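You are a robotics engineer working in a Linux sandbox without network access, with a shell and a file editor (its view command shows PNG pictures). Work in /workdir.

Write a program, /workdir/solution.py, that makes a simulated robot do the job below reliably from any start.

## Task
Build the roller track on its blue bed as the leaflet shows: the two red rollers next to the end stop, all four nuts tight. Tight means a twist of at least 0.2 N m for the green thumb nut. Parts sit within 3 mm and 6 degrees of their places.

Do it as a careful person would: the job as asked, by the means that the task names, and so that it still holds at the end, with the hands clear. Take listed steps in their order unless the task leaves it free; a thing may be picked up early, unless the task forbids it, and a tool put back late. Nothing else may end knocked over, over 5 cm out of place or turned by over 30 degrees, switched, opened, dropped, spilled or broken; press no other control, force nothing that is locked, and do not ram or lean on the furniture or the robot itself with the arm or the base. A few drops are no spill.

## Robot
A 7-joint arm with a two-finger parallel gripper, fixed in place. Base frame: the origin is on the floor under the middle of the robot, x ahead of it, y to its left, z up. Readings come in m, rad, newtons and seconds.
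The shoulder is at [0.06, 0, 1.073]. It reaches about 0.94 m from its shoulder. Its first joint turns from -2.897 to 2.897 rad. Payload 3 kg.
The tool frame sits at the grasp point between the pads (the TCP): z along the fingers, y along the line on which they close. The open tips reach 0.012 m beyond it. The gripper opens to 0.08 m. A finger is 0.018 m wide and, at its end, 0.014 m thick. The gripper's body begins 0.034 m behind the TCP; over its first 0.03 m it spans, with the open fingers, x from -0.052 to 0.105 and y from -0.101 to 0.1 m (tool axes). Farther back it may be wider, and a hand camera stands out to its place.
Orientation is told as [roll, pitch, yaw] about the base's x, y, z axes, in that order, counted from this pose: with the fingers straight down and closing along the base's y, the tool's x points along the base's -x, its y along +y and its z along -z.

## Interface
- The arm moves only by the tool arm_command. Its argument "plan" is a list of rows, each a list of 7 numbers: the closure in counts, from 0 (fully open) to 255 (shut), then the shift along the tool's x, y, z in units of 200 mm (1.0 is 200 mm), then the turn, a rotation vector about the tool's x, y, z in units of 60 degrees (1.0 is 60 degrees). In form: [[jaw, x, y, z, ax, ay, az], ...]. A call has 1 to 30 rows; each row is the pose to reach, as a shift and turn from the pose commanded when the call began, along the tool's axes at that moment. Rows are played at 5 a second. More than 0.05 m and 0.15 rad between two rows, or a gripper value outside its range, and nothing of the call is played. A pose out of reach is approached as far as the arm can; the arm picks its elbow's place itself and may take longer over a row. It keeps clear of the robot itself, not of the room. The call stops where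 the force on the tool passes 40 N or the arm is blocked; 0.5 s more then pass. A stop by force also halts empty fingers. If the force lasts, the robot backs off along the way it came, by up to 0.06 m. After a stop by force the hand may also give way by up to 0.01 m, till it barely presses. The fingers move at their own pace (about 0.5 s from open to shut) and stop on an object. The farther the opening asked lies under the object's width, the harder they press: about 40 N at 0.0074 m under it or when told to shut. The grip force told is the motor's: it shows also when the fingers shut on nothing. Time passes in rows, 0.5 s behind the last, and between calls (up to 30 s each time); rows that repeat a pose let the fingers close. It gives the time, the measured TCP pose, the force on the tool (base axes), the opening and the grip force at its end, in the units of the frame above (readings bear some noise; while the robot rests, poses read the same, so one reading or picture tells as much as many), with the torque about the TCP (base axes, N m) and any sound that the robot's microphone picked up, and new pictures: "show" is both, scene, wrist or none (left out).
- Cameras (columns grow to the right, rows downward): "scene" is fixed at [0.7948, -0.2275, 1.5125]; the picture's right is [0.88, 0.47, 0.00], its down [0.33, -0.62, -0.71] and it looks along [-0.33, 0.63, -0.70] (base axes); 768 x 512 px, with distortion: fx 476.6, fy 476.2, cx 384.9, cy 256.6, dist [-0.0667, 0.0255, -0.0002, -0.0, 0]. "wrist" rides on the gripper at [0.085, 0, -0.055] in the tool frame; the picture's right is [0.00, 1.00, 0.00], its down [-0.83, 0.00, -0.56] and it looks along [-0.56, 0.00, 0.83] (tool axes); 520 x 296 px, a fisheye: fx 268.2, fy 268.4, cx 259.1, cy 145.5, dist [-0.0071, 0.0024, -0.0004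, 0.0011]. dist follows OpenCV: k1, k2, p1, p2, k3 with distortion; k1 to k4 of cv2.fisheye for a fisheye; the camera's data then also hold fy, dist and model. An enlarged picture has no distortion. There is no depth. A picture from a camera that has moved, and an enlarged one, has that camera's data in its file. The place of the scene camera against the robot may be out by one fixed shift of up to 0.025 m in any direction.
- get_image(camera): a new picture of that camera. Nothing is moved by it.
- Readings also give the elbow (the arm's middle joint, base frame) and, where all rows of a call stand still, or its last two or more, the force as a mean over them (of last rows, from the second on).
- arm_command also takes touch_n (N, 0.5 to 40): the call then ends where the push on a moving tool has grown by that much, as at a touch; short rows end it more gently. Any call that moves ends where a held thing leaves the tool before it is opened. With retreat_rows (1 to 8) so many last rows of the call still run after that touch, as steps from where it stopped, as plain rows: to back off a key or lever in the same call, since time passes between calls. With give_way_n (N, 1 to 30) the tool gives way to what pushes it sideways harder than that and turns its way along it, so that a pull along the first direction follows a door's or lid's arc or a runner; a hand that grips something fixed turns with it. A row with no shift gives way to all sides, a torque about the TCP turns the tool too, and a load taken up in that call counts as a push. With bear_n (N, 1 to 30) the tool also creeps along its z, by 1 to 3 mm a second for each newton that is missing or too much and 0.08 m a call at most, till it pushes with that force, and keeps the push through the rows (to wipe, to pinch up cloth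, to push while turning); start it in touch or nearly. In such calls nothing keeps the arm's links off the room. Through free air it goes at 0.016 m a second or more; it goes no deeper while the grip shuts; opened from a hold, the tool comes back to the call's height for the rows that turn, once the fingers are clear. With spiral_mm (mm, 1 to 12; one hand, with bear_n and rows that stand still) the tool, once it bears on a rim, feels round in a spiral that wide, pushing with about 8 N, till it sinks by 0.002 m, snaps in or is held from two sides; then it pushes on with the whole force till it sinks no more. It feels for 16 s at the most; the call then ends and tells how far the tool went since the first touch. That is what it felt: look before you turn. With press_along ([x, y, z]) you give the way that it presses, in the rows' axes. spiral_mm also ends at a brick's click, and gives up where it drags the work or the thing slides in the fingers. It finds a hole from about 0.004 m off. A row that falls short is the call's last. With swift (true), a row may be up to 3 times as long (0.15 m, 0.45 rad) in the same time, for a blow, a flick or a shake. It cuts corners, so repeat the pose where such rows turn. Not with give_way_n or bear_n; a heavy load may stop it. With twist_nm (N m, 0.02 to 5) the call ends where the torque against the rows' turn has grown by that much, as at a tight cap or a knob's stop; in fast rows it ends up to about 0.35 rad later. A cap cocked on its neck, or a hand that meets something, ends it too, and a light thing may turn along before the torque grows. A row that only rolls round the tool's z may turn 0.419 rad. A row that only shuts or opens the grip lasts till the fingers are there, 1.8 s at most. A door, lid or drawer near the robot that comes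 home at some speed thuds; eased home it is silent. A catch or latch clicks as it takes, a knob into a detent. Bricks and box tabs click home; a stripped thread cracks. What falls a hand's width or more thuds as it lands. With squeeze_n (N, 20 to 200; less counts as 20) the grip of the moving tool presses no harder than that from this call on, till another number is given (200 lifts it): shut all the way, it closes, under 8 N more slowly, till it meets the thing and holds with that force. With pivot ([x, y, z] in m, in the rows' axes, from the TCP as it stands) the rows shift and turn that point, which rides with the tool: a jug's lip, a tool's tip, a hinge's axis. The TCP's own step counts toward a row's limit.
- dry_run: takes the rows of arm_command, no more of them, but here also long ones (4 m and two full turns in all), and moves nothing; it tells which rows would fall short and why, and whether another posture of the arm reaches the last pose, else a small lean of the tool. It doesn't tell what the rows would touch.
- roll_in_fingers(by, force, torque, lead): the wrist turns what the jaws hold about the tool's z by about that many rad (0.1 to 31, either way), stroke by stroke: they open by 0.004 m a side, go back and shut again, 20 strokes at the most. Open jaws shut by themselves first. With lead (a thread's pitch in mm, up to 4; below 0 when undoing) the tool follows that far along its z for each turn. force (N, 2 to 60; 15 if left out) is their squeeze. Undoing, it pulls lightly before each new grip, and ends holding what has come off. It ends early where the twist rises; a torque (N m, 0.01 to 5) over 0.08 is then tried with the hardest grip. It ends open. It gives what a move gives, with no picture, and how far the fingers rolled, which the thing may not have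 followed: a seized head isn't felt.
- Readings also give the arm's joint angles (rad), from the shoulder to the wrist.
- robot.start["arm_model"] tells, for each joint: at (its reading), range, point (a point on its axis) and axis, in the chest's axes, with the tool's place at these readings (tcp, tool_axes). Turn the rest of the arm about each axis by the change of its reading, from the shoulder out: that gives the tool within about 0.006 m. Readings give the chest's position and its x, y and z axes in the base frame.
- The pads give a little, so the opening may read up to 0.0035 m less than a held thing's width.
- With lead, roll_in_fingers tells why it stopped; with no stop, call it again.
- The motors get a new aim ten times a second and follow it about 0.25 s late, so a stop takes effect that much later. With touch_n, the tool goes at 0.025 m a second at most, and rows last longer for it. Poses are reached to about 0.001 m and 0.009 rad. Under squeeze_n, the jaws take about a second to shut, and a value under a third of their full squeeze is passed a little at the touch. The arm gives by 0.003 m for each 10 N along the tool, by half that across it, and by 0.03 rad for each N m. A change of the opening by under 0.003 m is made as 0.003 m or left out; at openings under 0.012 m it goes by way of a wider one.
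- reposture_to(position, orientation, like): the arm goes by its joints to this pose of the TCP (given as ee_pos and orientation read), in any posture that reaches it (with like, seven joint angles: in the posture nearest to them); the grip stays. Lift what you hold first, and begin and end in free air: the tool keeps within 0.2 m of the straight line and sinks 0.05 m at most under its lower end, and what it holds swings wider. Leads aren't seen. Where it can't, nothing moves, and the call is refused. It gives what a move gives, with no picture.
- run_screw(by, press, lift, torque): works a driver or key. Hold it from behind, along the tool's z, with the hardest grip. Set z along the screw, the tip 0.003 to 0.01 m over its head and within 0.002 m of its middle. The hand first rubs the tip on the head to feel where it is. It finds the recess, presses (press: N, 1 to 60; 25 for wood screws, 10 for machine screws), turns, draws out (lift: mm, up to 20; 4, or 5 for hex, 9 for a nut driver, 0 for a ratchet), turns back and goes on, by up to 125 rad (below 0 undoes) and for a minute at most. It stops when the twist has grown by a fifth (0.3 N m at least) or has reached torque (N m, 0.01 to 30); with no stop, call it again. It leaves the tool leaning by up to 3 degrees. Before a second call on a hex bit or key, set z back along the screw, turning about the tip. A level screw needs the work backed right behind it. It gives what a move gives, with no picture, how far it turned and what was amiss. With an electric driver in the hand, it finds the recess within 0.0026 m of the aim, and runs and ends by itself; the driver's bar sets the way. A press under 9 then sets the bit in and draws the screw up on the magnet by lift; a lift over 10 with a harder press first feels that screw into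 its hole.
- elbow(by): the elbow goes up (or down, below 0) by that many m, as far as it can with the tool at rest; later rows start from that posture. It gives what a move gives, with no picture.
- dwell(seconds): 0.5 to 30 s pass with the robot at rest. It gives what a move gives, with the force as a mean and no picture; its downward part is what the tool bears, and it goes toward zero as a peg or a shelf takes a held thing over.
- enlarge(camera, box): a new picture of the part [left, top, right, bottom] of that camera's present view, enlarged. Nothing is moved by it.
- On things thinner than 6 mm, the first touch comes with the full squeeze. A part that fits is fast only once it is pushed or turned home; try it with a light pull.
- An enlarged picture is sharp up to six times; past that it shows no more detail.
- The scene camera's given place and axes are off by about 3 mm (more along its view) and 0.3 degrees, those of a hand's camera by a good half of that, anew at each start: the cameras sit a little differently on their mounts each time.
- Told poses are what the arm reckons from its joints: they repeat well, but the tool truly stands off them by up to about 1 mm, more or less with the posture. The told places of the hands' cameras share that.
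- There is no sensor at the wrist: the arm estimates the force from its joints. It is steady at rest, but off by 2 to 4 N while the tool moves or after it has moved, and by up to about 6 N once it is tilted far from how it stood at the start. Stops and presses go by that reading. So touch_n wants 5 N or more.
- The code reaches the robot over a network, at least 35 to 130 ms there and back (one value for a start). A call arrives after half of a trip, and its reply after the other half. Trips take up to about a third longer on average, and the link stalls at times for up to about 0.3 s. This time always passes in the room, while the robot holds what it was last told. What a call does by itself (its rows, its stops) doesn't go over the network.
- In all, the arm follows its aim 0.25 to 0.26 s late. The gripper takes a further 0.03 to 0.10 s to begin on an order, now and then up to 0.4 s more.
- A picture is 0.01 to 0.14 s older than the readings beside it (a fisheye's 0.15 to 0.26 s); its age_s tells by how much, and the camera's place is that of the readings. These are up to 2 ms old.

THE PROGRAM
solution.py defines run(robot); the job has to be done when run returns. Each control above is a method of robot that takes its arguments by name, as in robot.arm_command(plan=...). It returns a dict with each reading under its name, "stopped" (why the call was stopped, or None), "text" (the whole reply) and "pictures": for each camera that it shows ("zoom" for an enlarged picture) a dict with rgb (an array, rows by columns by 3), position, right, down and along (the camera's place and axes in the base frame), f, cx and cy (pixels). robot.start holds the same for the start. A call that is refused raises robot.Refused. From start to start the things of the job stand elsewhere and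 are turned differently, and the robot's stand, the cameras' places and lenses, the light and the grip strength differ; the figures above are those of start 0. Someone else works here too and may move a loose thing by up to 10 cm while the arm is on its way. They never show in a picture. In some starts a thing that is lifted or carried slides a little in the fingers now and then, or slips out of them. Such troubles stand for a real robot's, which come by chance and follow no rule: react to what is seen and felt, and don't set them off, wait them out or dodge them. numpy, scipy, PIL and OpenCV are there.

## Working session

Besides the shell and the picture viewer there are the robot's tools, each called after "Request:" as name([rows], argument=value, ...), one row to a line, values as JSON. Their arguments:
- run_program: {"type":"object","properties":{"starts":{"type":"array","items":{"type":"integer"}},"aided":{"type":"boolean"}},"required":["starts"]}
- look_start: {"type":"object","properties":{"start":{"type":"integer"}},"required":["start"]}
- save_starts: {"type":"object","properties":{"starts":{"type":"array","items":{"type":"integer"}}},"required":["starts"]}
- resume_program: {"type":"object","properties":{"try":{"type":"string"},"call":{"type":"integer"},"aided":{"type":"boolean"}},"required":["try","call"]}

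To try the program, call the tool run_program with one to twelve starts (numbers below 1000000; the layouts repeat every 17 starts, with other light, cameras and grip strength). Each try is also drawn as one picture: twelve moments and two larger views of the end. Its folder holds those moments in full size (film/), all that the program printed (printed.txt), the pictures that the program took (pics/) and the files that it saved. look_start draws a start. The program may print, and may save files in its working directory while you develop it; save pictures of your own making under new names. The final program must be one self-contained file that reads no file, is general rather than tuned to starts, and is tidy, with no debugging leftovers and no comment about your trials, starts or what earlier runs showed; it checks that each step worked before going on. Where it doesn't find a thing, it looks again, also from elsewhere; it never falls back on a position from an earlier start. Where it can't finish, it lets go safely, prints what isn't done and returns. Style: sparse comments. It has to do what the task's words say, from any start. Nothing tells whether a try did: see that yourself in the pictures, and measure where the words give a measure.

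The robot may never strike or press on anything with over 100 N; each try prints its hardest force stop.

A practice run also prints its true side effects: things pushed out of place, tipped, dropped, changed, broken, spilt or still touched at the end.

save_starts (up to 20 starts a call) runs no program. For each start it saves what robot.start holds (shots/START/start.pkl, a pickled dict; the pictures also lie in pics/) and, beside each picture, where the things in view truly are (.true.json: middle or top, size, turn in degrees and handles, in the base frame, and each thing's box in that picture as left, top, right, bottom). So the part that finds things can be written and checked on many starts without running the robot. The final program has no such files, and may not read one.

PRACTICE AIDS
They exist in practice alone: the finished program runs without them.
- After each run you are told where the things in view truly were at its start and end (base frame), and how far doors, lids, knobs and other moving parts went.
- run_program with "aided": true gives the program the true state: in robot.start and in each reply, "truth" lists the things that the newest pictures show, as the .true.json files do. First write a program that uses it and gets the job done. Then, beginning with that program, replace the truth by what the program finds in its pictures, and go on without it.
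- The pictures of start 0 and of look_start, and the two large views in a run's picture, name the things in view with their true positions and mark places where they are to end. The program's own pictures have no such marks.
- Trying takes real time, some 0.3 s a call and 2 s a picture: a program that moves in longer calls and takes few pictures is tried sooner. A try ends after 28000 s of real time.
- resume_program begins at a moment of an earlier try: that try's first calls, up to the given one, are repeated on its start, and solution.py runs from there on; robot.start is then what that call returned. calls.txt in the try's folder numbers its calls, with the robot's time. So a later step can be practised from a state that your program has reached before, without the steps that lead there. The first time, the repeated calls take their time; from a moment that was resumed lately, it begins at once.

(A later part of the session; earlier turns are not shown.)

```bash
cd /workdir; cat src/50_fit* src/55_chart* src/60_eye* src/65_room*
```

```text
# ---------------------------------------------------------------- fitting shapes to pictures

def edge_normals(view, part, edges):
    points = part.world(edges[:, :3])
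    pixels = view.project(points)
    along = unit(view.project(points + 1e-4 * edges[:, 3:] @ part.axes.T) - pixels)
    return points, pixels, along[:, ::-1] * [1, -1]


def match_edges(view, part, edges, reach):
    """For each model edge point the picture's edge across it: pixel, normal and contrast."""
    points, pixels, normals = edge_normals(view, part, edges)
    reach = max(2.5, reach / np.median(view.pixel_size(points)))
    offsets = np.linspace(-reach - 3, reach + 3, 41)
    step = offsets[1] - offsets[0]
    across = pixels[:, None] + offsets[:, None] * normals[:, None]
    image = view.rgb.astype(np.float32)
    profiles = np.mean([sample(image, across + side * normals[:, None, ::-1] * [1, -1]) for side in (-2, -1, 0, 1, 2)], axis=0)
    slope = np.linalg.norm(gaussian_filter1d(profiles, max(1.0 / step, 0.8), axis=1, order=1), axis=2)
    slope *= 3 / max(step, 0.3) ** 0.5 / step ** 0.5 / (profiles.mean(axis=(1, 2))[:, None] + 12)
    peaks = (slope[:, 1:-1] >= slope[:, :-2]) & (slope[:, 1:-1] >= slope[:, 2:])
    best = 1 + (np.sqrt(slope[:, 1:-1]) * peaks * np.exp(-(offsets[1:-1] / reach) ** 2)).argmax(axis=1)
    before, peak, after = (slope[np.arange(len(best)), best + k] for k in (-1, 0, 1))
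    offset = offsets[best] + step * np.clip(0.5 * (before - after) / np.minimum(before - 2 * peak + after, -1e-9), -1, 1)
    return pixels + offset[:, None] * normals, normals, peak


def edge_evidence(view, part, edges, twists, blur):
    """How well the picture's edges follow the outline after each of the twists."""
    points, _, normals = edge_normals(view, part, edges)
    blur = max(0.8, blur / np.median(view.pixel_size(points)))
    image = cv2.GaussianBlur(view.rgb.astype(np.float32), (0, 0), blur)
    down, right = np.gradient(image, axis=(0, 1)) * (2.5 * blur / (image.mean(axis=2, keepdims=True) + 12))
    tensor = np.dstack([(right * right).sum(axis=2), (right * down).sum(axis=2), (down * down).sum(axis=2)])
    places = points + twists[:, None, :3] + np.cross(twists[:, None, 3:], points - part.pos)
    found = sample(tensor.astype(np.float32), view.project(places))
    across = (found * np.c_[normals[:, 0] ** 2, 2 * normals.prod(axis=1), normals[:, 1] ** 2]).sum(axis=2)
    along = found[..., 0] + found[..., 2] - across
    strength = np.maximum(np.sqrt(np.maximum(across, 0)) - np.sqrt(np.maximum(along, 0)), 0)
    return (strength / (strength + 0.25)).sum(axis=1)


def freedoms(shift, spin=(0, 0, 0), axes=np.eye(3)):
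    """The twists, one to a row, by which a pose may be off: mm along and degrees about the axes."""
    twists = np.zeros((6, 6))
    twists[:3, :3], twists[3:, 3:] = (axes * shift).T * MM, (axes * np.radians(spin)).T
    return twists[np.any(twists, axis=1)]


def rough_fits(start, sights, free, finest, count):
    """The likeliest amounts of the freedoms, from grids that get finer and finer."""
    arms = np.vstack([edges[:, :3] for _, edges in sights]) @ start.axes.T
    sweeps = np.linalg.norm(free[:, None, :3] + np.cross(free[:, None, 3:], arms), axis=2).max(axis=1)
    found, ranges = [np.zeros(len(free))], 2.0 * sweeps * (sweeps >= np.sort(sweeps)[-3:][0])
    while ranges.max() > 1.5 * finest:
        step = max(finest, ranges.max() / 6)
        steps = [np.arange(-int(span / step), int(span / step) + 1) * step / max(sweep, 1e-9) for span, sweep in zip(ranges, sweeps)]
        grid, peaks = np.array(list(itertools.product(*steps))), []
        for amounts in found:
            scores = sum(edge_evidence(view, start.moved(amounts @ free), edges, grid @ free, 0.6 * step) for view, edges in sights)
            scores *= 1 - 0.015 * ((grid + amounts) ** 2).sum(axis=1)
            for _ in range(count // len(found)):
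                best = grid[scores.argmax()]
                peaks.append(amounts + best)
                scores[(np.abs(grid - best) * sweeps).max(axis=1) < 1.5 * step] = 0
        found, ranges = peaks, np.minimum(ranges, 1.4 * step)
    return found


def refine(start, amounts, views, free, others, finest):
    for reach in (2.0, 1.2, 0.8, 0.6):
        part, rows, misses, scales, contrasts = start.moved(amounts @ free), [], [], [], []
        for view in views:
            edges = part.outline(view, others)
            if len(edges):
                pixels, normals, contrast = match_edges(view, part, edges, reach * finest)
                points = part.world(edges[:, :3])
                here, size = view.project(points), view.pixel_size(points)
                nudged = view.project(points + 0.01 * (free[:, None, :3] + np.cross(free[:, None, 3:], points - part.pos)))
                rows.append((((nudged - here) * normals).sum(axis=2) * size).T / 0.01)
                misses.append(((pixels - here) * normals).sum(axis=1) * size)
                scales.append(np.maximum(0.2 * MM, 0.7 * size))
                contrasts.append(contrast)
        if not rows:
            return part, 0.0
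        rows, misses, scales, contrasts = map(np.concatenate, (rows, misses, scales, contrasts))
        change = np.zeros(len(free))
        for width in (2.0 * reach, 1.5 * reach, max(reach, 1.0)):
            weights = np.clip(contrasts / 0.3 - 0.15, 0, 1) / (1 + ((misses - rows @ change) / scales / width) ** 2)
            weights *= 0.04 / scales ** 2
            change = np.linalg.solve(rows.T * weights @ rows + np.eye(len(free)), rows.T * weights @ misses - amounts)
        amounts = amounts + change
    matched = (np.abs(misses - rows @ change) < 2 * scales) & (contrasts > 0.1)
    return start.moved(amounts @ free), matched.sum() / max(len(matched), 60)


def best_of(fits):
    return max(fits, key=lambda found: found[1], default=(None, 0.0))


def fit(part, views, free, others=()):
    """The part moved onto the views' edges, and the share of its outline that they bear out."""
    sights = [(view, edges) for view in views if len(edges := part.outline(view, others, 200)) > 10]
    if not sights:
        return part, 0.0
    finest = max(0.8 * MM, 1.2 * min(view.pixel_size(part.world(edges[:, :3])).mean() for view, edges in sights))
    guesses = rough_fits(part, sights, free, finest, 4 if part.kind.colour == "grey" else 1)
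    return best_of(refine(part, amounts, [view for view, _ in sights], free, others, finest) for amounts in guesses)


# ---------------------------------------------------------------- finding things by their colour

WOOD = np.array([4.7, 0.17, -0.37])
HUES = {"wood": (0.0, 0.0), "grey": (-0.17, 0.30), "red": (0.8, 0.23), "yellow": (0.02, -0.85),
        "blue": (-0.48, 0.65), "green": (-0.6, 0.0)}


def wood_tone(views):
    tones = np.vstack([view.tones(1.0)[::4, ::4].reshape(-1, 3) for view in views])
    tone = WOOD
    for width in (0.2, 0.14, 0.1):
        alike = np.linalg.norm(tones[:, 1:] - tone[1:], axis=1) < width
        tone = np.median(tones[alike], axis=0) if alike.any() else tone
    return tone


def colour_masks(view, wood):
    tones = view.tones(0.7) - wood
    nearest = np.argmin([np.linalg.norm(tones[..., 1:] - hue, axis=2) for hue in HUES.values()], axis=0)
    masks = {colour: nearest == index for index, colour in enumerate(HUES)}
    masks["black"] = (masks["grey"] & (tones[..., 0] < -0.6)) | (masks["wood"] & (tones[..., 0] < -1.4))
    masks["grey"] &= tones[..., 0] > -1.3
    masks["paper"] = ~masks["wood"]
    return masks


def covered(view, parts):
    """The pixels that these parts take up, with a little to spare."""
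    mask = np.zeros(view.rgb.shape[:2], np.uint8)
    for part in parts:
        points = part.world(part.kind.skin)
        points = points[view.frames(points, 0)]
        if len(points):
            dots = np.zeros_like(mask)
            dots[tuple(np.round(view.project(points)[:, ::-1]).astype(int).T)] = 1
            size = 1 + 2 * math.ceil(1.5 * MM / view.pixel_size(points).min())
            mask |= cv2.dilate(dots, np.ones((size, size)))
    return mask > 0


class Chart:
    """The views' colours laid onto level planes over the bench."""

    def __init__(self, views, centre, span, cell=2 * MM):
        self.views, self.cell = views, cell
        self.wood = wood_tone(views)
        self.masks = [colour_masks(view, self.wood) for view in views]
        self.unknown = [~covered(view, view.blinds) for view in views]
        steps = np.arange(-span, span, cell)
        self.places = centre + np.dstack([*np.meshgrid(steps, steps), np.zeros((len(steps),) * 2)])
        self.bare = self.layer("wood", 0.0)
        self.on_bench = cv2.blur(self.bare, (round(0.07 / cell),) * 2) > 0.2

    def cells(self, points):
        return (points - self.places[0, 0])[..., :2] / self.cell

    def clearance(self, points):
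        """For each place how far the bench round it is bare and free of these points."""
        free = np.uint8(cv2.blur(self.bare, (3, 3)) > 0.6)
        free[tuple(np.clip(np.round(self.cells(points)), 0, len(free) - 1).astype(int).T[::-1])] = 0
        return cv2.distanceTransform(free, cv2.DIST_L2, 5) * self.cell

    def explain(self, parts):
        for view, unknown in zip(self.views, self.unknown):
            unknown &= ~covered(view, parts)

    def nearest_views(self, point):
        return sorted((view for view in self.views if view.frames(point)), key=lambda view: view.pixel_size(point))[:4]

    def layer(self, colour, height):
        """For each place the share of the views that show the colour there."""
        points = self.places + height * Z
        total = np.zeros((*points.shape[:2], 2))
        for view, masks, unknown in zip(self.views, self.masks, self.unknown):
            image = np.float32(np.dstack([masks[colour] & unknown, unknown]))
            shown = cv2.remap(image, np.float32(view.project(points)), None, cv2.INTER_LINEAR)
            total += shown * (MM / view.pixel_size(points))[..., None] ** 3
        return np.float32(total[..., 0] / (total[..., 1] + 1e-3))

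    def stencil(self, skin):
        """Rewards the colour on a thing's footprint and punishes it in a band around."""
        half = math.ceil((np.abs(skin[:, :2]).max() + 12 * MM) / self.cell)

        def distance(points):
            outside = np.ones((2 * half + 1,) * 2, np.uint8)
            outside[tuple(np.round(points[:, 1::-1] / self.cell + half).astype(int).T)] = 0
            return cv2.distanceTransform(cv2.medianBlur(outside, 3), cv2.DIST_L2, 3) * self.cell

        low = distance(skin[skin[:, 2] < 0.04])
        inside, band = low == 0, (distance(skin) > 3.5 * MM) & (low < 10.5 * MM)
        return np.float32(inside / inside.sum() - band / band.sum())

    def candidates(self, kind, height, axes, count, within=True):
        """The best matches of the kind's footprint, each with its score."""
        skin = kind.skin @ axes.T
        layer = self.layer(kind.colour, height + (0.015 if kind in (BED, LEAFLET) else 0.7 * skin[:, 2].max()))
        size = np.abs(skin[:, :2]).max(axis=0)
        period, step = (2 * math.pi, 0.06) if kind in (BED, LEAFLET) else (math.pi, min(0.4, 5 * MM / size.max()))
        best, best_yaw = np.zeros_like(layer), np.zeros(layer.shape)
        for yaw in [0.0] if kind in RINGS and axes[2, 2] > 0.9 else np.arange(0, period, step):
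            score = cv2.filter2D(layer, -1, self.stencil(skin @ turn(yaw * Z).T), borderType=cv2.BORDER_CONSTANT)
            best_yaw[score > best] = yaw
            best = np.maximum(best, score)
        best *= self.on_bench & within
        found = []
        while len(found) < count and best.max() > 0.2:
            peak = np.unravel_index(best.argmax(), best.shape)
            spin = turn(best_yaw[peak] * Z)
            found.append((Part(kind, self.places[peak] + height * Z, spin @ axes), float(best[peak])))
            best[(np.abs((self.places - self.places[peak]) @ spin)[..., :2] < size * [1.6, 1] + 9 * MM).all(axis=2)] = 0
        return found


# ---------------------------------------------------------------- the hand camera

class Eye:
    """The camera's pose is reckoned from the tool's, so that the two agree."""

    def __init__(self, arm):
        self.arm, self.mount = arm, np.zeros(6)
        self.lens = View(arm.ask("get_image", camera="wrist")["pictures"]["wrist"])
        self.place = (self.lens.eye - arm.pos) @ arm.axes, arm.axes.T @ self.lens.axes

    def posed(self, view, pos, axes):
        view.told = pos + axes @ self.place[0], axes @ self.place[1]
        view.blinds = [hand_at(pos, axes, self.arm.opening)]
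        view.remount(self.mount)
        return view

    def forecast(self, pos, axes):
        return self.posed(copy.copy(self.lens), pos, axes)

    def picture(self, spot=None):
        """The whole view or, for a spot (a point and a radius), that part enlarged."""
        arm = self.arm
        if spot is None:
            picture = arm.ask("get_image", camera="wrist")["pictures"]["wrist"]
        else:
            view, (point, radius) = self.forecast(arm.pos, arm.axes), spot
            half = int(np.clip(radius / view.pixel_size(point), 43, view.size.min() // 2))
            x, y = (int(middle) for middle in np.clip(view.project(point), half, view.size - half))
            picture = arm.ask("enlarge", camera="wrist", box=[x - half, y - half, x + half, y + half])["pictures"]["zoom"]
        return self.posed(View(picture), arm.pos, arm.axes)

    def calibrate(self, sightings, guess):
        """Finds the camera's mount from sightings (view and pixel) of one point; returns the point and the misses."""
        def misses(values):
            for view, _ in sightings:
                view.remount(values[:6] * MM)
            point = guess + values[6:] * MM
            return np.array([(view.project(point) - pixel) * view.pixel_size(point) for view, pixel in sightings]) / MM

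        def costs(values):
            return np.r_[misses(values).ravel() / 0.15, values[:3] / 4, values[3:6] / 4]

        values = least_squares(costs, np.zeros(9), loss="soft_l1", f_scale=2.0).x
        return values[:6] * MM, guess + values[6:] * MM, np.linalg.norm(misses(values), axis=1) * MM


# ---------------------------------------------------------------- room for the hand

PALM_CORNERS = MM * np.array([(x, side * y, z) for side in (-1, 1) for x, y, z in (
    (21, 94, -34), (-21, 94, -34), (24, 102, -42), (-24, 102, -42), (-52, 35, -44), (110, 14, -49), (110, 14, -83))])


def hand_gap(points, pos, axes, opening):
    """The least distance from the points to the fingers, palm, clamp, camera or wrist."""
    x, y, z = ((points - pos) @ axes / MM).T
    side = np.abs(y) - opening / 2 / MM
    pieces = [
        (np.abs(x) - 9.5, -side, side - np.interp(z, (-23, -5), (26.5, 14.5)), z - 12, -34 - z),
        (np.abs(x) - np.interp(z, (-64, -34), (32, 21)), np.abs(y) - np.interp(z, (-42, -34), (102, 94)), z + 34, -112 - z),
        (np.abs(x + 41) - 11, np.abs(y) - 35, np.abs(z + 63.5) - 19.5),
        (np.abs(x - 70) - 40, np.abs(y) - 14, np.abs(z + 66) - 17),
        (np.hypot(x, y) - np.interp(z, (-170, -160), (60, 90)), z + 112, -300 - z)]
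    return min(functools.reduce(np.maximum, piece).min(initial=100) for piece in pieces) * MM


def part_gap(points, part):
    return (np.abs(part.local(points)) - part.kind.extent).max(axis=1).min(initial=0.1)


def lowest_tip(pos, axes, opening):
    return pos[2] + axes[2, 2] * 12 * MM - abs(axes[2, 0]) * 9 * MM - abs(axes[2, 1]) * (opening / 2 + 14.5 * MM)


def lowest_palm(pos, axes):
    return pos[2] + (PALM_CORNERS @ axes[2]).min()


def underside(part):
    return part.pos[2] + (part.kind.cloud @ part.axes[2]).min()


def tightness(gap):
    return 4 * max(0.0, 1 - gap / (12 * MM)) ** 2


class Room:
    """The surfaces of some things near a place, and the bench under them."""

    def __init__(self, parts, height, near=None, radius=0.3):
        points = np.vstack([np.empty((0, 3)), *(part.world(part.kind.cloud) for part in parts)])
        self.points = points if near is None else points[np.linalg.norm((points - near)[:, :2], axis=1) < radius]
        self.height = height

    def floor_under(self, part):
        local = np.abs(part.local(self.points))
        under = (local[:, :2] < 12 * MM).all(axis=1) & (self.points[:, 2] < underside(part) + MM)
        return self.points[under, 2].max(initial=self.height)

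    def rested(self, part):
        """The part, raised as far as it takes to lie on these surfaces."""
        points = part.world(part.kind.cloud)
        reach = np.abs(points - part.pos).max(axis=0) + (0.003, 0.003, 0.08)
        near = self.points[(np.abs(self.points - part.pos) < reach).all(axis=1)]
        pairs = cKDTree(points[:, :2]).sparse_distance_matrix(cKDTree(near[:, :2]), 2 * MM, output_type="ndarray")
        return Part(part.kind, part.pos + (near[pairs["j"], 2] - points[pairs["i"], 2]).max(initial=0.0) * Z, part.axes)

    def gap(self, pos, axes, opening, held=None):
        lowest = min(lowest_tip(pos, axes, opening), lowest_palm(pos, axes))
        part = held and held.placed(pos, axes)
        points = self.points[self.points[:, 2] > min(lowest, underside(part) if part else lowest) - 0.02]
        gaps = [hand_gap(points, pos, axes, opening), lowest_palm(pos, axes) - self.height]
        return min(gaps + [part_gap(points, part)] if part else gaps)
```

```bash
cd /workdir; cat src/70_grasps* src/75_bench*
```

```text
# ---------------------------------------------------------------- choosing how to hold things

LEAST_GAP = 1.0 * MM
MOST_LEAN = math.radians(48)


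def level_axes(part):
    return turn(angle_of(part.axes[:, 0]) * Z)


def is_upright(part):
    return abs(part.axes[2, 2]) > 0.85


def facing_yaw(part):
    """The yaw of the tool along the part that is well inside the wrist's range."""
    middle = azimuth(part.pos) + sum(YAW_RANGE) / 2
    return middle + wrap(angle_of(part.axes[:, 0]) - middle, math.pi)


def spins(kind):
    return np.arange(24) * math.pi / 12 if kind in RINGS else (0.0, math.pi)


def holds(part, floor):
    """Poses of the tool that grip the part above the floor, each with its cost."""
    kind = part.kind
    ends = (0.0,) if is_upright(part) else (0.0, math.pi)
    rolls = both_ways(8, 15, 20, 24, 27, 30) if kind in ROLLERS else [0.0]
    slides = both_ways(10, 20) if kind in ROLLERS else both_ways(25, 50) if kind is RAIL else [0.0]
    backs = (0, 3, 6) if kind is KEEPER else (0,)
    for end, yaw, roll, pitch in itertools.product(ends, spins(kind), rolls, both_ways(10, 20, 30, 45)):
        axes = part.axes @ turn(end * X) @ tool_axes(yaw, math.radians(roll), math.radians(pitch))
        if lean_of(axes) <= MOST_LEAN and (roll or abs(axes[2, 1]) < 0.2):
            for slide, back in itertools.product(slides, backs):
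                pos = part.at(slide, 0, 0) + (kind.depth - (12 + back) * MM) * axes[:, 2]
                sunk = max(0.0, floor + 1.5 * MM - lowest_tip(pos, axes, kind.width + kind.slack))
                cost = (roll / 25) ** 2 + (pitch / 18) ** 2 + abs(pitch) / 10 * (kind in BARS) + abs(slide) / 20 + back / 2
                yield cost + sunk / (10 * MM), pos + sunk / axes[2, 2] * axes[:, 2], axes


def squared(held):
    """The held part, in the tool's frame, as the pads line it up."""
    up = unit(held.axes[:, 2] * [1, 0, 1]) * -np.sign(held.axes[2, 2])
    return Part(held.kind, held.pos * [1, 0, 1], np.c_[np.cross(Y, up), Y, up])


def tool_pose(held, target, spin=0.0):
    """Where the tool must be for the held part to lie at the target."""
    axes = target.axes @ turn(spin * Z) @ held.axes.T
    return target.pos - axes @ held.pos, axes


def release_rise(held, target, pos, axes):
    """A keeper is let go above its seat, as the finger tips would meet the rollers."""
    return max(0.0, target.pos[2] - lowest_tip(pos, axes, held.kind.width)) if held.kind is KEEPER else 0.0


def best_placing(held, target, room, near_yaw):
    """The cost and the spin about the target's upright at which the held part is best set there."""
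    best = math.inf, None
    options = [(spin, *tool_pose(held, target, spin)) for spin in spins(held.kind)]
    for cost, spin, pos, axes in sorted((0.1 * abs(wrist_yaw(pos, axes) - near_yaw), spin, pos, axes) for spin, pos, axes in options):
        pos = pos + release_rise(held, target, pos, axes) * Z
        if cost < best[0] and reachable(pos, axes, 4 * MM) and reachable(pos + 0.07 * Z, axes, 2 * MM):
            gap = room.gap(pos, axes, held.kind.width + 2 * MM)
            cost += tightness(gap) + 0.5 * tightness(spare_reach(pos, axes) / 2)
            if gap > 0 and cost < best[0]:
                best = cost, spin
    return best


def best_hold(part, room, near_yaw, use=lambda pos, axes: 0.0):
    """The pose in which the part is best taken, or None; use adds what a hold costs later on."""
    best = math.inf, None
    options = [(cost + 0.1 * abs(wrist_yaw(pos, axes) - near_yaw), pos, axes)
               for cost, pos, axes in holds(part, room.floor_under(part)) if reachable(pos, axes, 5 * MM)]
    for cost, pos, axes in sorted(options, key=lambda option: option[0]):
        if cost >= best[0]:
            break
        gap = math.inf
        for offset in (0 * Z, -0.02 * axes[:, 2], -0.05 * axes[:, 2], 0.015 * Z, 0.04 * Z):
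            if gap > LEAST_GAP and cost + tightness(gap) < best[0]:
                gap = min(gap, room.gap(pos + offset, axes, part.kind.width + part.kind.slack))
        cost += tightness(gap) + 0.5 * tightness(spare_reach(pos, axes) / 2)
        if gap > LEAST_GAP and cost < best[0]:
            best = min(best, (cost + use(pos, axes), (pos, axes)), key=lambda option: option[0])
    return best[1]


def best_stroke(target, room):
    """Where a nut on its stud is turned from, and how far; the tool leans where it must."""
    best, yaws = (0.0, None, None), np.linspace(YAW_RANGE[0] + 0.1, YAW_RANGE[1] - 0.1, 51)
    for pitch in np.radians(both_ways(12, 22, 32)):
        pos = target.pos + (underside(target) + 3 * MM - lowest_tip(target.pos, tool_axes(0, 0, pitch), 0)) * Z
        turns = [tool_axes(azimuth(pos) + yaw, 0, pitch) for yaw in yaws]
        clear = [reachable(pos, axes, 5 * MM) and room.gap(pos, axes, NUT.width + 0.01) > 2.5 * MM for axes in turns]
        for free, run in itertools.groupby(range(len(yaws)), key=clear.__getitem__):
            run = list(run)
            if free and yaws[run[-1]] - yaws[run[0]] > best[0] + 0.25:
                best = yaws[run[-1]] - yaws[run[0]], pos, turns[run[-1]]
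        if best[0] > 1.4:
            break
    return best


def tipping_pose(held, bed, room):
    """Where a bar that is held on its side rests across the bed's walls, so that it falls flat when let go."""
    best = LEAST_GAP, None
    for across, yaw, roll in itertools.product(both_ways(12, 24), (-math.pi / 2, math.pi / 2), (-0.84, 0.84)):
        axes = bed.axes @ tool_axes(yaw, roll)
        part = held.placed(np.zeros(3), axes)
        pos = bed.at(0, across, WALL_TOP) - part.pos + (part.pos[2] - underside(part)) * Z
        if reachable(pos, axes) and reachable(pos + 0.1 * Z, axes):
            gap = min(room.gap(pos, axes, 0.026), room.gap(pos + 0.01 * Z, axes, 0.026, held))
            best = max(best, (gap, (pos, axes)), key=lambda option: option[0])
    return best[1]


# ---------------------------------------------------------------- what is where

def first_step(kind):
    return next(index for index, seat in enumerate(SEATS) if seat.kind is kind)


def rivals(part, room):
    """The ways in which a thing with this footprint may lie, the usual one first, each with its leeway."""
    kind, axes = part.kind.usual, level_axes(part)

    def lying(kind, level):
        return Part(kind, np.array([*part.pos[:2], room.height + level + kind.half[2]]), axes)

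    if kind in ROLLERS:
        guesses, shift, spin = [lying(kind, RACK_AXIS - kind.half[2]), lying(kind, 0.0)], (6, 5, 0.6), (0, 0, 2)
    elif kind in BARS:
        guesses, shift, spin = [lying(kind, STICK_HEIGHT), lying(kind, 0.0), lying(ON_EDGE[kind], 0.0)], (8, 6, 2), (0, 1.2, 1.5)
    else:
        guesses, shift, spin = [lying(kind, 0.0)], (7, 7, 0.6), (0, 0, 0 if kind in RINGS else 6)
    found = [(guess, freedoms(shift, spin, axes)) for guess in guesses]
    for raised in (part, room.rested(guesses[0])):
        if all(raised.pos[2] > guess.pos[2] + 3 * MM for guess, _ in found[:len(guesses)]) and is_upright(raised):
            found.append((raised, freedoms((*shift[:2], 3), (0, 0 if kind in RINGS else 2, spin[2]), axes)))
    return found


def toppled(ring, room):
    """The ways in which a ring may lie on its side."""
    pos = np.array([*ring.pos[:2], room.height + ring.kind.half[0]])
    return [(Part(ring.kind, pos, turn(yaw * Z) @ turn(math.pi / 2 * Y)), freedoms((5, 5, 0), (0, 0, 14)))
            for yaw in np.arange(4) * math.pi / 4]


def identify(part, views, room, others):
    """The rival that the views bear out best, with its support."""
    fits = [fit(guess, views, free, others) for guess, free in rivals(part, room)]
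    if part.kind in RINGS and best_of(fits)[1] < 0.9:
        fits += [fit(guess, views, free, others) for guess, free in toppled(part, room)]
    return best_of((found, support - 0.05 * min(rank, 1)) for rank, (found, support) in enumerate(fits))


class Bench:
    """The bed with what is built on it, the fixtures and the loose parts."""

    def __init__(self):
        self.height = NOMINAL_BENCH
        self.bed, self.leaflet, self.chart = None, None, None
        self.stands, self.loose, self.built = [], [], []
        self.doubts, self.failed_holds = [], []

    def on_bed(self, seats):
        return [seat.placed(self.bed.pos, self.bed.axes) for seat in seats]

    def things(self, *without):
        things = [self.bed, self.leaflet, *self.stands, *self.loose, *self.on_bed(self.built)]
        return [thing for thing in things if thing and thing not in without]

    def solid_things(self, *without):
        return self.things(*self.stands, *without)

    def room(self, near, *without):
        return Room(self.things(*without), self.height, near)

    def open_seats(self):
        """The leaflet's remaining steps. The far bar goes first, as the near one would be in the hand's way."""
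        def order(seat):
            return first_step(seat.kind), -flat(self.bed.world(seat.pos) - SHOULDER) * (seat.kind in BARS)
        return sorted((seat for seat in SEATS if seat not in self.built), key=order)

    def find_bed(self, chart):
        guesses = [self.bed] if self.bed else []
        for guess, _ in chart.candidates(BED, 0.0, np.eye(3), 2):
            guesses += [guess, Part(BED, guess.at(16, 0, 0), guess.axes @ turn(math.pi * Z))]
        bed, support = best_of(fit(guess, chart.views, freedoms((12, 8, 2), (0, 0, 3), guess.axes),
                                   [seat.placed(guess.pos, guess.axes) for seat in self.built]) for guess in guesses)
        if support > 0.55:
            self.bed = bed
        return support > 0.55

    def find_leaflet(self, chart):
        offsets = chart.places - self.bed.pos
        behind = (np.linalg.norm(offsets, axis=2) < 0.4) & (offsets @ heading(azimuth(self.bed.pos)) > 0.05)
        for guess, score in chart.candidates(LEAFLET, 0.0, turn(math.radians(60) * X), 1, behind):
            if score > 0.45:
                self.leaflet, _ = fit(guess, chart.views, freedoms((50, 12, 0), (0, 0, 3), level_axes(guess)), [self.bed])

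    def in_sight(self, places):
        """Which places on the bench do not lie behind the leaflet."""
        local = self.leaflet.local(places) if self.leaflet else np.zeros_like(places)
        return (np.abs(local[..., 0]) > LEAFLET.half[0]) | (local[..., 1] < 0.01)

    def find_loose(self, chart, kind):
        """The likeliest things of this kind, as many as are still to be fitted."""
        wanted, found = sum(seat.kind is kind for seat in self.open_seats()), []
        level = rivals(Part(kind, np.zeros(3), np.eye(3)), Room([], 0.0))[0][0].pos[2]
        for guess, score in chart.candidates(kind, level, np.eye(3), wanted + 3, self.in_sight(chart.places)) if wanted else []:
            part, support = identify(guess, chart.nearest_views(guess.pos), self.room(guess.pos), self.solid_things())
            doubt = sum(other.kind.usual is kind and flat(other.pos - part.pos) < 0.01 for other in self.doubts)
            found.append((score + support - 0.2 * doubt, part))
        for merit, part in sorted(found, key=lambda entry: -entry[0]):
            alike = [other for other in self.loose if other.kind.usual is kind]
            if merit > 0.9 and len(alike) < wanted and all(flat(other.pos - part.pos) > 0.012 for other in alike):
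                self.loose.append(part)
                chart.explain([part])

    def take_stock(self, chart, kinds=(RED, RAIL, NUT, STOP, KEEPER, STEEL, SPACER)):
        self.chart, self.loose = chart, []
        if not self.leaflet:
            chart.explain([self.bed])
            self.find_leaflet(chart)
        chart.explain(self.solid_things())
        for kind in kinds:
            self.find_loose(chart, kind)
        for part in self.loose:
            self.note_stand(part)

    def stand_of(self, part):
        """The piece of the rack, or of the sticks, that a part at this height must be lying on."""
        lift = underside(part) - self.height
        if part.kind in ROLLERS and abs(lift + part.kind.half[2] - RACK_AXIS) < 3 * MM:
            return Part(CRADLE, part.pos, level_axes(part))
        if part.kind in BARS and abs(lift - STICK_HEIGHT) < 3 * MM:
            return Part(STICKS, part.pos - part.kind.half[2] * Z, level_axes(part))
        return None

    def note_stand(self, part):
        if stand := self.stand_of(part):
            self.stands = [other for other in self.stands if flat(other.pos - stand.pos) > 0.02] + [stand]

    def note_astray(self, part):
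        others = [other for other in self.loose if other.kind is not part.kind or flat(other.pos - part.pos) > 0.03]
        self.loose = others + [part]

    def supply(self, kind):
        """The loose parts of a kind: first those that lie on other things or beside their stand, then the nearest."""
        def order(part):
            return bool(self.stand_of(part)), underside(part) < self.height + 4 * MM, flat(part.pos - SHOULDER)
        return sorted((part for part in self.loose if part.kind is kind), key=order)

    def hold_for(self, part, target, near_yaw, *without):
        """The best way to take the part so that it can then be set at the target."""
        there = self.room(target.pos, part, *without)

        def later_cost(pos, axes):
            failures = sum(np.linalg.norm(pos - other) < 8 * MM and abs(axes[:, 1] @ turned[:, 1]) > 0.9
                           and axes[:, 2] @ turned[:, 2] > 0.99 for other, turned in self.failed_holds)
            return failures + best_placing(squared(part.seen_from(pos, axes)), target, there, wrist_yaw(pos, axes))[0]

        return best_hold(part, self.room(part.pos, part, *without), near_yaw, later_cost)

    def stays_free(self, part):
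        """Whether the part can be taken from where it lies once the track has grown up to its step."""
        track = [self.bed, *self.on_bed(SEATS[:first_step(part.kind)])]
        fixed = track + self.stands + ([self.leaflet] if self.leaflet else [])
        clear = part_gap(Room(track, self.height).points, part) > 0
        return clear and best_hold(part, Room(fixed, self.height, part.pos), 1.0) is not None

    def places_aside(self, part):
        """Where the part could lie for a while: in the rack, or on bare bench away from other things."""
        kind, chart = part.kind, self.chart
        if kind in ROLLERS:
            cradles = [stand for stand in self.stands if stand.kind is CRADLE
                       and all(flat(other.pos - stand.pos) > 0.04 for other in self.loose)]
            yield from (Part(kind, cradle.pos, cradle.axes) for cradle in sorted(cradles, key=lambda c: flat(c.pos - SHOULDER)))
        clearance = chart.clearance(Room(self.things(part), self.height).points)
        spots = chart.places[::5, ::5].reshape(-1, 3)
        spots = spots[np.abs(np.linalg.norm((spots - SHOULDER)[:, :2], axis=1) - 0.55) < 0.19]
        yaws = [0.0] if kind in RINGS else np.arange(0, math.pi, 0.1)
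        along = np.linspace(-1, 1, 15)[:, None, None] * (kind.extent[0] - kind.extent[1])
        spare = np.array([sample(clearance, chart.cells(spots + along * heading(yaw))).min(axis=0) for yaw in yaws]) - kind.extent[1]
        merit = np.where(spare > 12 * MM, np.minimum(spare, 0.06) - 0.05 * np.linalg.norm(spots - part.pos, axis=1), -math.inf)
        for _ in range(8):
            turned, spot = np.unravel_index(merit.argmax(), merit.shape)
            if np.isfinite(merit[turned, spot]):
                yield Part(kind, np.array([*spots[spot, :2], self.height + kind.half[2]]), turn(yaws[turned] * Z))
            merit[:, np.linalg.norm(spots - spots[spot], axis=1) < 0.05] = -math.inf
```

```bash
cd /workdir; cat src/80_hand* src/85_job*
```

```text
# ---------------------------------------------------------------- moving, looking, taking and setting down

CARRY_HEIGHT = 0.1
SURVEY = [(0.37, 42), (0.37, 12), (0.37, -18), (0.37, -48), (0.65, -55), (0.65, -30), (0.65, -5), (0.65, 20), (0.65, 45)]
DETOURS = [(0.0, 0.0), (0.0, 0.06), (0.06, 0.06), (0.06, 0.14), (0.15, 0.14)]
STANCES = [(yaw, back, 0, 0, 0) for yaw in (-1.6, 0.0, 1.6, 3.1) for back in (0.1, 0.2)] + [
    (1.6, 0.13, 0.35, 0, 0), (1.6, 0.13, -0.35, 0, 0), (0, 0.13, 0, 0.35, 0), (0, 0.13, 0, -0.35, 0),
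    (0, 0.12, 0, 0, 0.08), (0, 0.12, 0, 0, -0.08)]


def spots_on(part):
    """Where to look closely at a part: points with the radius round them."""
    length, width, height = part.kind.extent
    if part.kind in RINGS:
        return [(part.pos, width + 0.018)]
    return [(part.world((side * (length - 0.015), 0, max(height - 0.014, 0))), width + 0.024) for side in (-1, 1)]


def fits_jaws(kind, opening):
    return -4 * MM < opening - kind.width < 1.5 * MM


class Worker:
    def __init__(self, robot):
        self.arm = Arm(robot)
        self.eye = Eye(self.arm)
        self.bench = Bench()
        self.held, self.source = None, None

    @property
    def yaw(self):
        return wrist_yaw(*self.arm.aim)

    def lacking_height(self, pos, axes):
        lows = [lowest_tip(pos, axes, self.arm.opening), lowest_palm(pos, axes)]
        if self.held:
            lows.append(underside(self.held.placed(pos, axes)))
        return max(0.0, self.bench.height + CARRY_HEIGHT - min(lows))

    def tall_room(self):
        return Room([self.bench.leaflet] if self.bench.leaflet else [], self.bench.height)

    def rise(self):
        lack = self.lacking_height(*self.arm.aim)
        if lack > 2 * MM and self.arm.feel(self.arm.aim[0] + lack * Z, force=15.0):
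            raise Trouble("the hand was stopped on its way up")

    def go(self, pos, axes):
        """To the pose, or to the height over it at which nothing on the bench is in the way."""
        self.rise()
        start, end = self.arm.aim, (pos + self.lacking_height(pos, axes) * Z, axes)
        room, load = self.tall_room(), (self.arm.opening, self.held)
        least = min(15 * MM, *(room.gap(*pose, *load) - 2 * MM for pose in (start, end)))
        lack = max(self.lacking_height(*pose) for pose in swing(start, end))
        for up, inward in DETOURS:
            first, last = ((at + (up + lack) * Z - inward * heading(azimuth(at)), held) for at, held in (start, end))
            poses = straight(start, first) + swing(first, last) + straight(last, end)
            if all(spare_reach(*pose) > 0 and room.gap(*pose, *load) > least for pose in poses):
                self.arm.free(poses)
                return self.check_grip()
        raise Trouble("there is no clear way for the hand")

    def check_grip(self):
        if self.held and not fits_jaws(self.held.kind, self.arm.opening):
            raise Trouble(f"the {self.held.kind.name} is not held squarely")

    def vantage(self, spots, axes, others, slanted):
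        """A pose, if possible with these axes, from which the camera sees all the spots."""
        centres = np.array([point for point, _ in spots])
        points = np.vstack([point + min(radius * 0.6, 0.02) * np.array([X, -X, Y, -Y]) for point, radius in spots])
        room, middle = self.tall_room(), centres.mean(axis=0)
        inward = np.cross(heading(azimuth(middle)), Z)
        for spin, lean, back, side, ahead in itertools.product(
                both_ways(0.8, 1.6, 2.4), (0.0, 0.35), (0.1, 0.14, 0.18, 0.23), both_ways(0.04, 0.08, 0.13),
                (0.04, 0.0, 0.08, -0.04) if slanted else (-0.04, 0.0, 0.04, 0.08)):
            turned = turn(lean * inward) @ turn(spin * Z) @ axes
            pos = middle + turned @ (ahead, side, -back)
            pos = pos + self.lacking_height(pos, turned) * Z
            view = self.eye.forecast(pos, turned)
            load = [self.held.placed(pos, turned)] if self.held else []
            if (reachable(pos, turned, 3 * MM) and view.frames(points, 8).all() and not hidden(view, points, load, 2 * MM).any()
                    and not hidden(view, centres, others, -MM).any() and room.gap(pos, turned, self.arm.opening, self.held) > 15 * MM):
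                return pos, turned
        raise Trouble("there is no place to look from")

    def observe(self, spots, axes, others=(), wide=False, slanted=False):
        if not self.held and self.arm.opening < 0.07:
            self.rise()
            self.arm.set_opening(0.08)
        self.go(*self.vantage(spots, axes, others, slanted))
        return [self.eye.picture(spot) for spot in spots + [None] * wide]

    def survey_views(self, bearing):
        self.rise()
        self.arm.set_opening(0.08)
        views = []
        for radius, angle in SURVEY:
            toward = bearing + math.radians(angle)
            self.go(SHOULDER * [1, 1, 0] + radius * heading(toward) + (self.bench.height + 0.3) * Z, tool_axes(toward))
            views.append(self.eye.picture())
        return views

    def chart(self, views, bearing):
        return Chart(views, SHOULDER * [1, 1, 0] + 0.5 * heading(bearing) + self.bench.height * Z, 0.62)

    def calibrate(self, ring):
        """Sights one ring from many sides, which gives the camera's mount and the bench's height."""
        sightings, top = [], ring.at(0, 0, ring.kind.half[2] / MM)
        for yaw, back, roll, pitch, side in STANCES:
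            axes = tool_axes(azimuth(top) + yaw, roll, pitch)
            pos = top + axes @ (0.0, side, -back)
            if reachable(pos, axes) and self.tall_room().gap(pos, axes, 0.08) > 0.02:
                self.go(pos, axes)
                view = self.eye.picture((ring.pos, 0.028))
                seen, support = fit(ring, [view], freedoms((7, 7, 0)), self.bench.solid_things(ring))
                if support > 0.65:
                    sightings.append((view, view.project(seen.pos + top - ring.pos)))
        if len(sightings) < 9:
            return False
        mount, point, misses = self.eye.calibrate(sightings, top)
        if np.median(misses) > 0.35 * MM:
            return False
        self.eye.mount, self.bench.height = mount, point[2] - 2 * ring.kind.half[2]
        return True

    def examine(self, part, axes):
        """Looks closely at a loose part and corrects what is known of it."""
        bench = self.bench
        others = bench.solid_things(part)
        views = self.observe(spots_on(part), axes, others, wide=part.kind in BARS)
        found, support = identify(part, views, bench.room(part.pos, part), others)
        if support < 0.5:
            bench.doubts.append(part)
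            raise Trouble(f"the {part.kind.name} is not where it was seen")
        part.kind, part.pos, part.axes = found.kind, found.pos, found.axes
        bench.note_stand(part)

    def grip(self, part, pos, axes):
        """Takes the part with the tool at this pose and lifts it."""
        arm, kind = self.arm, part.kind
        arm.set_opening(kind.width + kind.slack)
        self.go(pos + self.lacking_height(pos, axes) / axes[2, 2] * axes[:, 2], axes)
        above = pos - (kind.depth + kind.half[2] + 6 * MM) * axes[:, 2]
        if not arm.feel(above):
            arm.trim(above, axes)
            arm.feel(pos)
        if (np.linalg.norm(arm.pos - pos) > 2.5 * MM
                or not fits_jaws(kind, arm.set_opening(0.0, squeeze_n=200.0))):
            self.bench.failed_holds.append((pos, axes))
            arm.set_opening(kind.width + kind.slack)
            raise Trouble(f"the fingers could not take the {kind.name}")
        self.held, self.source = squared(part.seen_from(arm.pos, arm.axes)), (arm.pos, arm.axes)
        self.bench.loose.remove(part)
        self.rise()
        self.inspect_grip()

    def inspect_grip(self):
        """Sees how the held part sits in the fingers, as it may have slid down."""
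        self.check_grip()
        arm, kind = self.arm, self.held.kind
        part, across = squared(self.held).placed(arm.pos, arm.axes), arm.axes[:, 1]
        ahead = unit(np.cross(across, Z))
        free = freedoms((0 if kind in BARS else 0.5, 0.7, 4), (0, 1.5, 0.25), np.c_[ahead, across, np.cross(ahead, across)])
        part, support = fit(part, [self.eye.picture((part.pos, 0.025) if kind in RINGS else None)], free)
        if support < 0.45:
            raise Trouble(f"the {kind.name} has shifted in the fingers")
        self.held = part.seen_from(arm.pos, arm.axes)

    def shortfall(self, target):
        return self.held.placed(self.arm.pos, self.arm.axes).pos[2] - target.pos[2]

    def lower(self, target, spin, entry, allowed):
        """Brings the held part down on the target from entry above it; returns whether it is within allowed of it."""
        arm = self.arm
        pos, axes = tool_pose(self.held, target, spin)
        self.go(pos, axes)
        self.inspect_grip()
        pos, axes = tool_pose(self.held, target, spin)
        rise = release_rise(self.held, target, pos, axes)
        above, end = pos + (entry + 9 * MM) * Z, pos + (rise or -2.5 * MM) * Z
        if arm.feel(above, axes):
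            return False
        arm.trim(above, axes)
        for searching in (True, True, False):
            arm.feel(np.array([*arm.aim[0][:2], end[2]]))
            if self.shortfall(target) > rise + allowed:
                self.inspect_grip()
            if self.shortfall(target) <= rise + allowed:
                return True
            if not (searching and entry):
                return False
            arm.press_and_search()

    def let_go(self, spare=6 * MM):
        opening, self.held = self.held.kind.width + (4 * MM if self.held.kind in ROLLERS else spare), None
        self.arm.set_opening(opening)

    def set_down(self, pos, axes):
        """Lowers the held part until it touches, at about this pose of the tool, and lets go."""
        self.go(pos, axes)
        if not self.arm.feel(pos + 0.015 * Z, axes):
            self.arm.trim(pos + 0.015 * Z, axes)
            self.arm.feel(pos - 3 * MM * Z)
        if self.arm.pos[2] > pos[2] + 0.012:
            raise Trouble(f"the {self.held.kind.name} could not be set down")
        part = self.held.placed(self.arm.pos, self.arm.axes)
        self.bench.loose.append(part)
        self.let_go()
        self.rise()
        return part


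# ---------------------------------------------------------------- the job

NUT_FELT, NUT_TIGHT, NUT_LIMIT = 0.28, 0.26, 0.45
NUT_RUN = 9.5 * MM
MOST_SETBACKS = 12


def guides(seat):
    """The places on the bed (mm) that take this seat's part, and how far above the seat it meets them."""
    x, y, z = seat.pos / MM
    bottom = z - seat.kind.half[2] / MM
    if seat.kind in ROLLERS:
        return [(x, side * 68, WALL_TOP) for side in (-1, 1)], 14 * MM
    if seat.kind is STOP:
        return [(*pin, WALL_TOP) for pin in PINS], (WALL_TOP - bottom) * MM
    return [(end, y, STUD_TOP) for end in ((-142, 142) if seat.kind in BARS else (x,))], (STUD_TOP - bottom) * MM


def sits_at(part, target, above=2.5 * MM):
    """Whether both ends of the part are at the target, or by no more than this above it."""
    ends = np.array([(side * target.kind.extent[0], 0, 0) for side in (-1, 1)])
    misses = target.local(part.world(ends)) - ends
    return max(map(flat, misses)) < 3 * MM and -3 * MM < misses[:, 2].min() and misses[:, 2].max() < above


class Builder(Worker):
    def __init__(self, robot):
        super().__init__(robot)
        self.calibrated, self.tried = False, None

    def find_work(self):
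        """Finds the bed, first where the scene camera suggests, then calibrates the hand camera."""
        bench = self.bench
        scene = View(self.arm.ask("get_image", camera="scene")["pictures"]["scene"])
        overview = Chart([scene], SHOULDER * [1, 1, 0] + bench.height * Z, 0.9, 4 * MM)
        bearings = [azimuth(bed.pos) for bed, _ in overview.candidates(BED, 0.0, np.eye(3), 1)]
        for bearing in bearings + [azimuth(self.arm.pos) + change for change in (0.0, 0.9, -0.9)]:
            chart = self.chart(self.survey_views(bearing), bearing)
            if bench.find_bed(chart):
                break
        else:
            raise Trouble("the bed was not found")
        if abs(wrap(azimuth(bench.bed.pos) - bearing)) > 0.2:
            bearing = azimuth(bench.bed.pos)
            chart = self.chart(self.survey_views(bearing), bearing)
        bench.take_stock(chart, (NUT, SPACER))
        rings = sorted(filter(is_upright, bench.loose), key=lambda ring: abs(flat(ring.pos - SHOULDER) - 0.55) + 0.3 * (ring.kind is NUT))
        if not any(self.calibrate(ring) for ring in rings):
            raise Trouble("the hand camera could not be calibrated")
        for view in chart.views:
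            view.remount(self.eye.mount)
        self.calibrated = True
        self.take_stock(self.chart(chart.views, bearing))

    def take_stock(self, chart):
        if not self.bench.find_bed(chart):
            raise Trouble("the bed was not found")
        self.bench.take_stock(chart)

    def survey(self):
        bearing = azimuth(self.bench.bed.pos)
        self.take_stock(self.chart(self.survey_views(bearing), bearing))

    def locate_bed(self, views, hiding):
        bench = self.bench
        level = Part(BED, np.array([*bench.bed.pos[:2], bench.height]), level_axes(bench.bed))
        bed, support = fit(level, views, freedoms((3, 3, 1), (0.1, 0.1, 0.8)), bench.solid_things(bench.bed) + [hiding])
        if support < 0.5:
            raise Trouble("the bed is not where it was seen")
        bench.bed = bed

    def take(self, part, target):
        """Lifts the part if it can be held so as to reach the target; returns whether it was."""
        hold = self.bench.hold_for(part, target, self.yaw)
        self.examine(part, hold[1] if hold else tool_axes(facing_yaw(part)))
        if part.kind is target.kind and (hold := self.bench.hold_for(part, target, self.yaw)):
            self.grip(part, *hold)
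        return self.held is not None

    def put_at(self, place):
        _, spin = best_placing(self.held, place, self.bench.room(place.pos), self.yaw)
        if spin is not None:
            self.set_down(*tool_pose(self.held, place, spin))
        return spin is not None

    def move_aside(self, part):
        for place in self.bench.places_aside(part):
            if self.bench.stays_free(place) and self.bench.hold_for(part, place, self.yaw):
                if self.take(part, place) and self.put_at(place):
                    return
                break
        raise Trouble(f"the {part.kind.name} could not be moved aside")

    def tip_over(self, part):
        """Lays a bar that lies on edge flat across the bare bed."""
        bench = self.bench
        there = bench.room(bench.bed.pos, part)
        hold = best_hold(part, bench.room(part.pos, part), self.yaw,
                         lambda pos, axes: 0.0 if tipping_pose(squared(part.seen_from(pos, axes)), bench.bed, there) else math.inf)
        if not hold:
            raise Trouble(f"the {part.kind.name} cannot be turned over")
        self.grip(part, *hold)
        pose = tipping_pose(self.held, bench.bed, there)
        if not pose:
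            raise Trouble(f"there is no room to turn the {part.kind.name} over")
        self.go(*pose)
        self.arm.feel(pose[0] - 1.5 * MM * Z, pose[1])
        tilted = self.held.placed(self.arm.pos, self.arm.axes)
        if underside(tilted) > bench.height + (WALL_TOP + 4) * MM:
            raise Trouble(f"the {part.kind.name} did not reach the bed")
        self.let_go(14 * MM)
        self.arm.feel(self.arm.aim[0] - 0.025 * self.arm.axes[:, 2], force=10.0)
        part.kind, part.axes = part.kind.usual, level_axes(tilted)
        part.pos = np.array([*tilted.pos[:2], bench.height + WALL_TOP * MM + part.kind.half[2]])
        bench.loose.append(part)

    def prepare(self):
        """While the bed is bare, deals with parts that could not be taken later on."""
        bench = self.bench
        for part in list(bench.loose):
            if part.kind in BARS and not bench.stand_of(part):
                self.examine(part, tool_axes(facing_yaw(part)))
            if part.kind is not part.kind.usual:
                self.tip_over(part)
            if part.kind not in ROLLERS and not bench.stays_free(part):
                self.move_aside(part)

    def fetch(self, seat):
        """Lifts a part for the seat, after moving aside what is in the way."""
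        bench, [target] = self.bench, self.bench.on_bed([seat])
        parts = bench.supply(seat.kind)
        if any(self.take(part, target) for part in parts):
            return
        for part in parts:
            others = sorted((other for other in bench.loose if other is not part),
                            key=lambda other: min(flat(other.pos - part.pos), flat(other.pos - target.pos)))
            for other in others[:4]:
                if bench.hold_for(part, target, self.yaw, other):
                    self.move_aside(other)
                    if self.take(part, target):
                        return
        raise Trouble(f"no {seat.kind.name} can be taken" if parts else f"no {seat.kind.name} was found")

    def insert(self, seat):
        arm, bench, (places, entry) = self.arm, self.bench, guides(seat)
        self.tried = seat
        for _ in range(3):
            [target] = bench.on_bed([seat])
            _, spin = best_placing(self.held, target, bench.room(target.pos), self.yaw)
            if spin is None:
                raise Trouble(f"there is no room to fit the {seat.kind.name}")
            spots = [(bench.bed.at(*place), 0.026) for place in places]
            views = self.observe(spots, tool_pose(self.held, target, spin)[1], wide=True)
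            self.locate_bed(views, self.held.placed(arm.pos, arm.axes))
            if self.lower(*bench.on_bed([seat]), spin, entry, NUT_RUN if seat.kind is NUT else 1.6 * MM):
                break
            self.rise()
        else:
            raise Trouble(f"the {seat.kind.name} did not go into its place")
        if seat.kind is KEEPER:
            # Pushed outward against the studs, it cannot come to rest on a roller's end cap.
            arm.feel(arm.aim[0] + 1.8 * MM * np.sign(seat.pos[1]) * bench.bed.axes[:, 1], force=8.0)
        self.let_go()

    def tighten(self, seat):
        """Runs the nut down in strokes, until it also resists a slow twist."""
        arm, [target] = self.arm, self.bench.on_bed([seat])
        stroke, pos, axes = best_stroke(target, self.bench.room(target.pos))
        if stroke < 0.5:
            raise Trouble("there is no room to turn the nut")
        self.rise()
        arm.set_opening(NUT.width + 10 * MM)
        self.go(pos, axes)
        if arm.feel(pos, axes):
            raise Trouble("the fingers did not get round the nut")
        turned, resisted = 0.0, False
        while turned < 70:
            arm.trim(pos, axes)
            if not fits_jaws(NUT, arm.set_opening(0.0, squeeze_n=32.0)):
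                arm.set_opening(NUT.width + 10 * MM)
                raise Trouble("the nut is not on its stud")
            start, proving = self.yaw, resisted
            if proving:
                resisted = arm.screw(0.5, 0.03, twist_nm=NUT_LIMIT)
            else:
                resisted = arm.screw(stroke, feed=MM / math.tau, twist_nm=NUT_FELT)
            loaded = arm.torque[2]
            arm.set_opening(NUT.width + 10 * MM)
            held_back = abs(loaded - arm.torque[2]) > NUT_TIGHT
            if proving and (resisted or held_back):
                return
            resisted = resisted or held_back
            turned += max(start - self.yaw, 0.5)
            arm.screw(self.yaw - start)
            arm.move(pos, axes)
        raise Trouble("the nut does not get tight")

    def is_filled(self, seat, above=2.5 * MM):
        """Looks at the seat from two sides. A part that is there but not in place is noted as loose."""
        bench, kind, [target] = self.bench, seat.kind, self.bench.on_bed([seat])
        yaw = split_axes(self.arm.axes)[1]
        quarter = math.copysign(math.pi / 2, sum(YAW_RANGE) / 2 - self.yaw)
        views = [view for spin in (0.0, quarter)
                 for view in self.observe(spots_on(target), tool_axes(yaw + spin), wide=True, slanted=bool(spin))]
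        self.locate_bed(views, target)
        [target], lengthy = bench.on_bed([seat]), kind not in RINGS

        def seen(lift, shift, tilt):
            free = freedoms((shift, shift, 4), (0, tilt * lengthy, 0.5 * shift * lengthy), target.axes)
            return fit(Part(kind, target.pos + lift * Z, target.axes), views, free, bench.solid_things())

        part, support = seen(0.0, 1, 1.5)
        if support < 0.6:
            part, support = best_of(seen(lift, 2.5, 3) for lift in np.arange(5 * MM, guides(seat)[1] + 6 * MM, 10 * MM))
        if support >= 0.6 and sits_at(part, target, above):
            return True
        if support >= 0.6 and part.pos[2] > target.pos[2]:
            bench.note_astray(part)
        return False

    def fill(self, seat):
        if not (seat is self.tried and self.is_filled(seat, NUT_RUN if seat.kind is NUT else 2.5 * MM)):
            self.fetch(seat)
            self.insert(seat)
        if seat.kind is NUT:
            self.tighten(seat)
        if not self.is_filled(seat):
            raise Trouble(f"the {seat.kind.name} does not sit in its place")
        self.bench.built.append(seat)

    def unload(self):
        """Sets down what is still in the hand, if possible where it was taken."""
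        if self.held and self.arm.opening < 2 * MM:
            self.held = None
        if self.held:
            try:
                self.set_down(*self.source)
            except Trouble:
                if self.held and not any(map(self.put_at, self.bench.places_aside(self.held.placed(*self.source)))):
                    raise

    def build(self):
        bench, setbacks, unsure = self.bench, 0, False
        while len(bench.built) < len(SEATS) and setbacks <= MOST_SETBACKS:
            try:
                self.unload()
                if not self.calibrated:
                    self.find_work()
                elif unsure:
                    self.survey()
                unsure = False
                if not self.tried:
                    self.prepare()
                self.fill(bench.open_seats()[0])
            except Trouble as trouble:
                print(f"Setback: {trouble}.")
                setbacks, unsure = setbacks + 1, True

    def withdraw(self):
        """Leaves the hand empty and clear of the work."""
        with contextlib.suppress(Trouble):
            self.unload()
        with contextlib.suppress(Trouble):
            if self.held:
                self.arm.feel(np.array([*self.arm.pos[:2], self.bench.height]))
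                self.let_go()
            self.rise()


def run(robot):
    builder = Builder(robot)
    builder.build()
    builder.withdraw()
    missing = collections.Counter(seat.kind.name for seat in SEATS if seat not in builder.bench.built)
    if missing:
        print("Not done:", ", ".join(f"{count} x {name}" for name, count in missing.items()))
    else:
        print("The track is built.")
```

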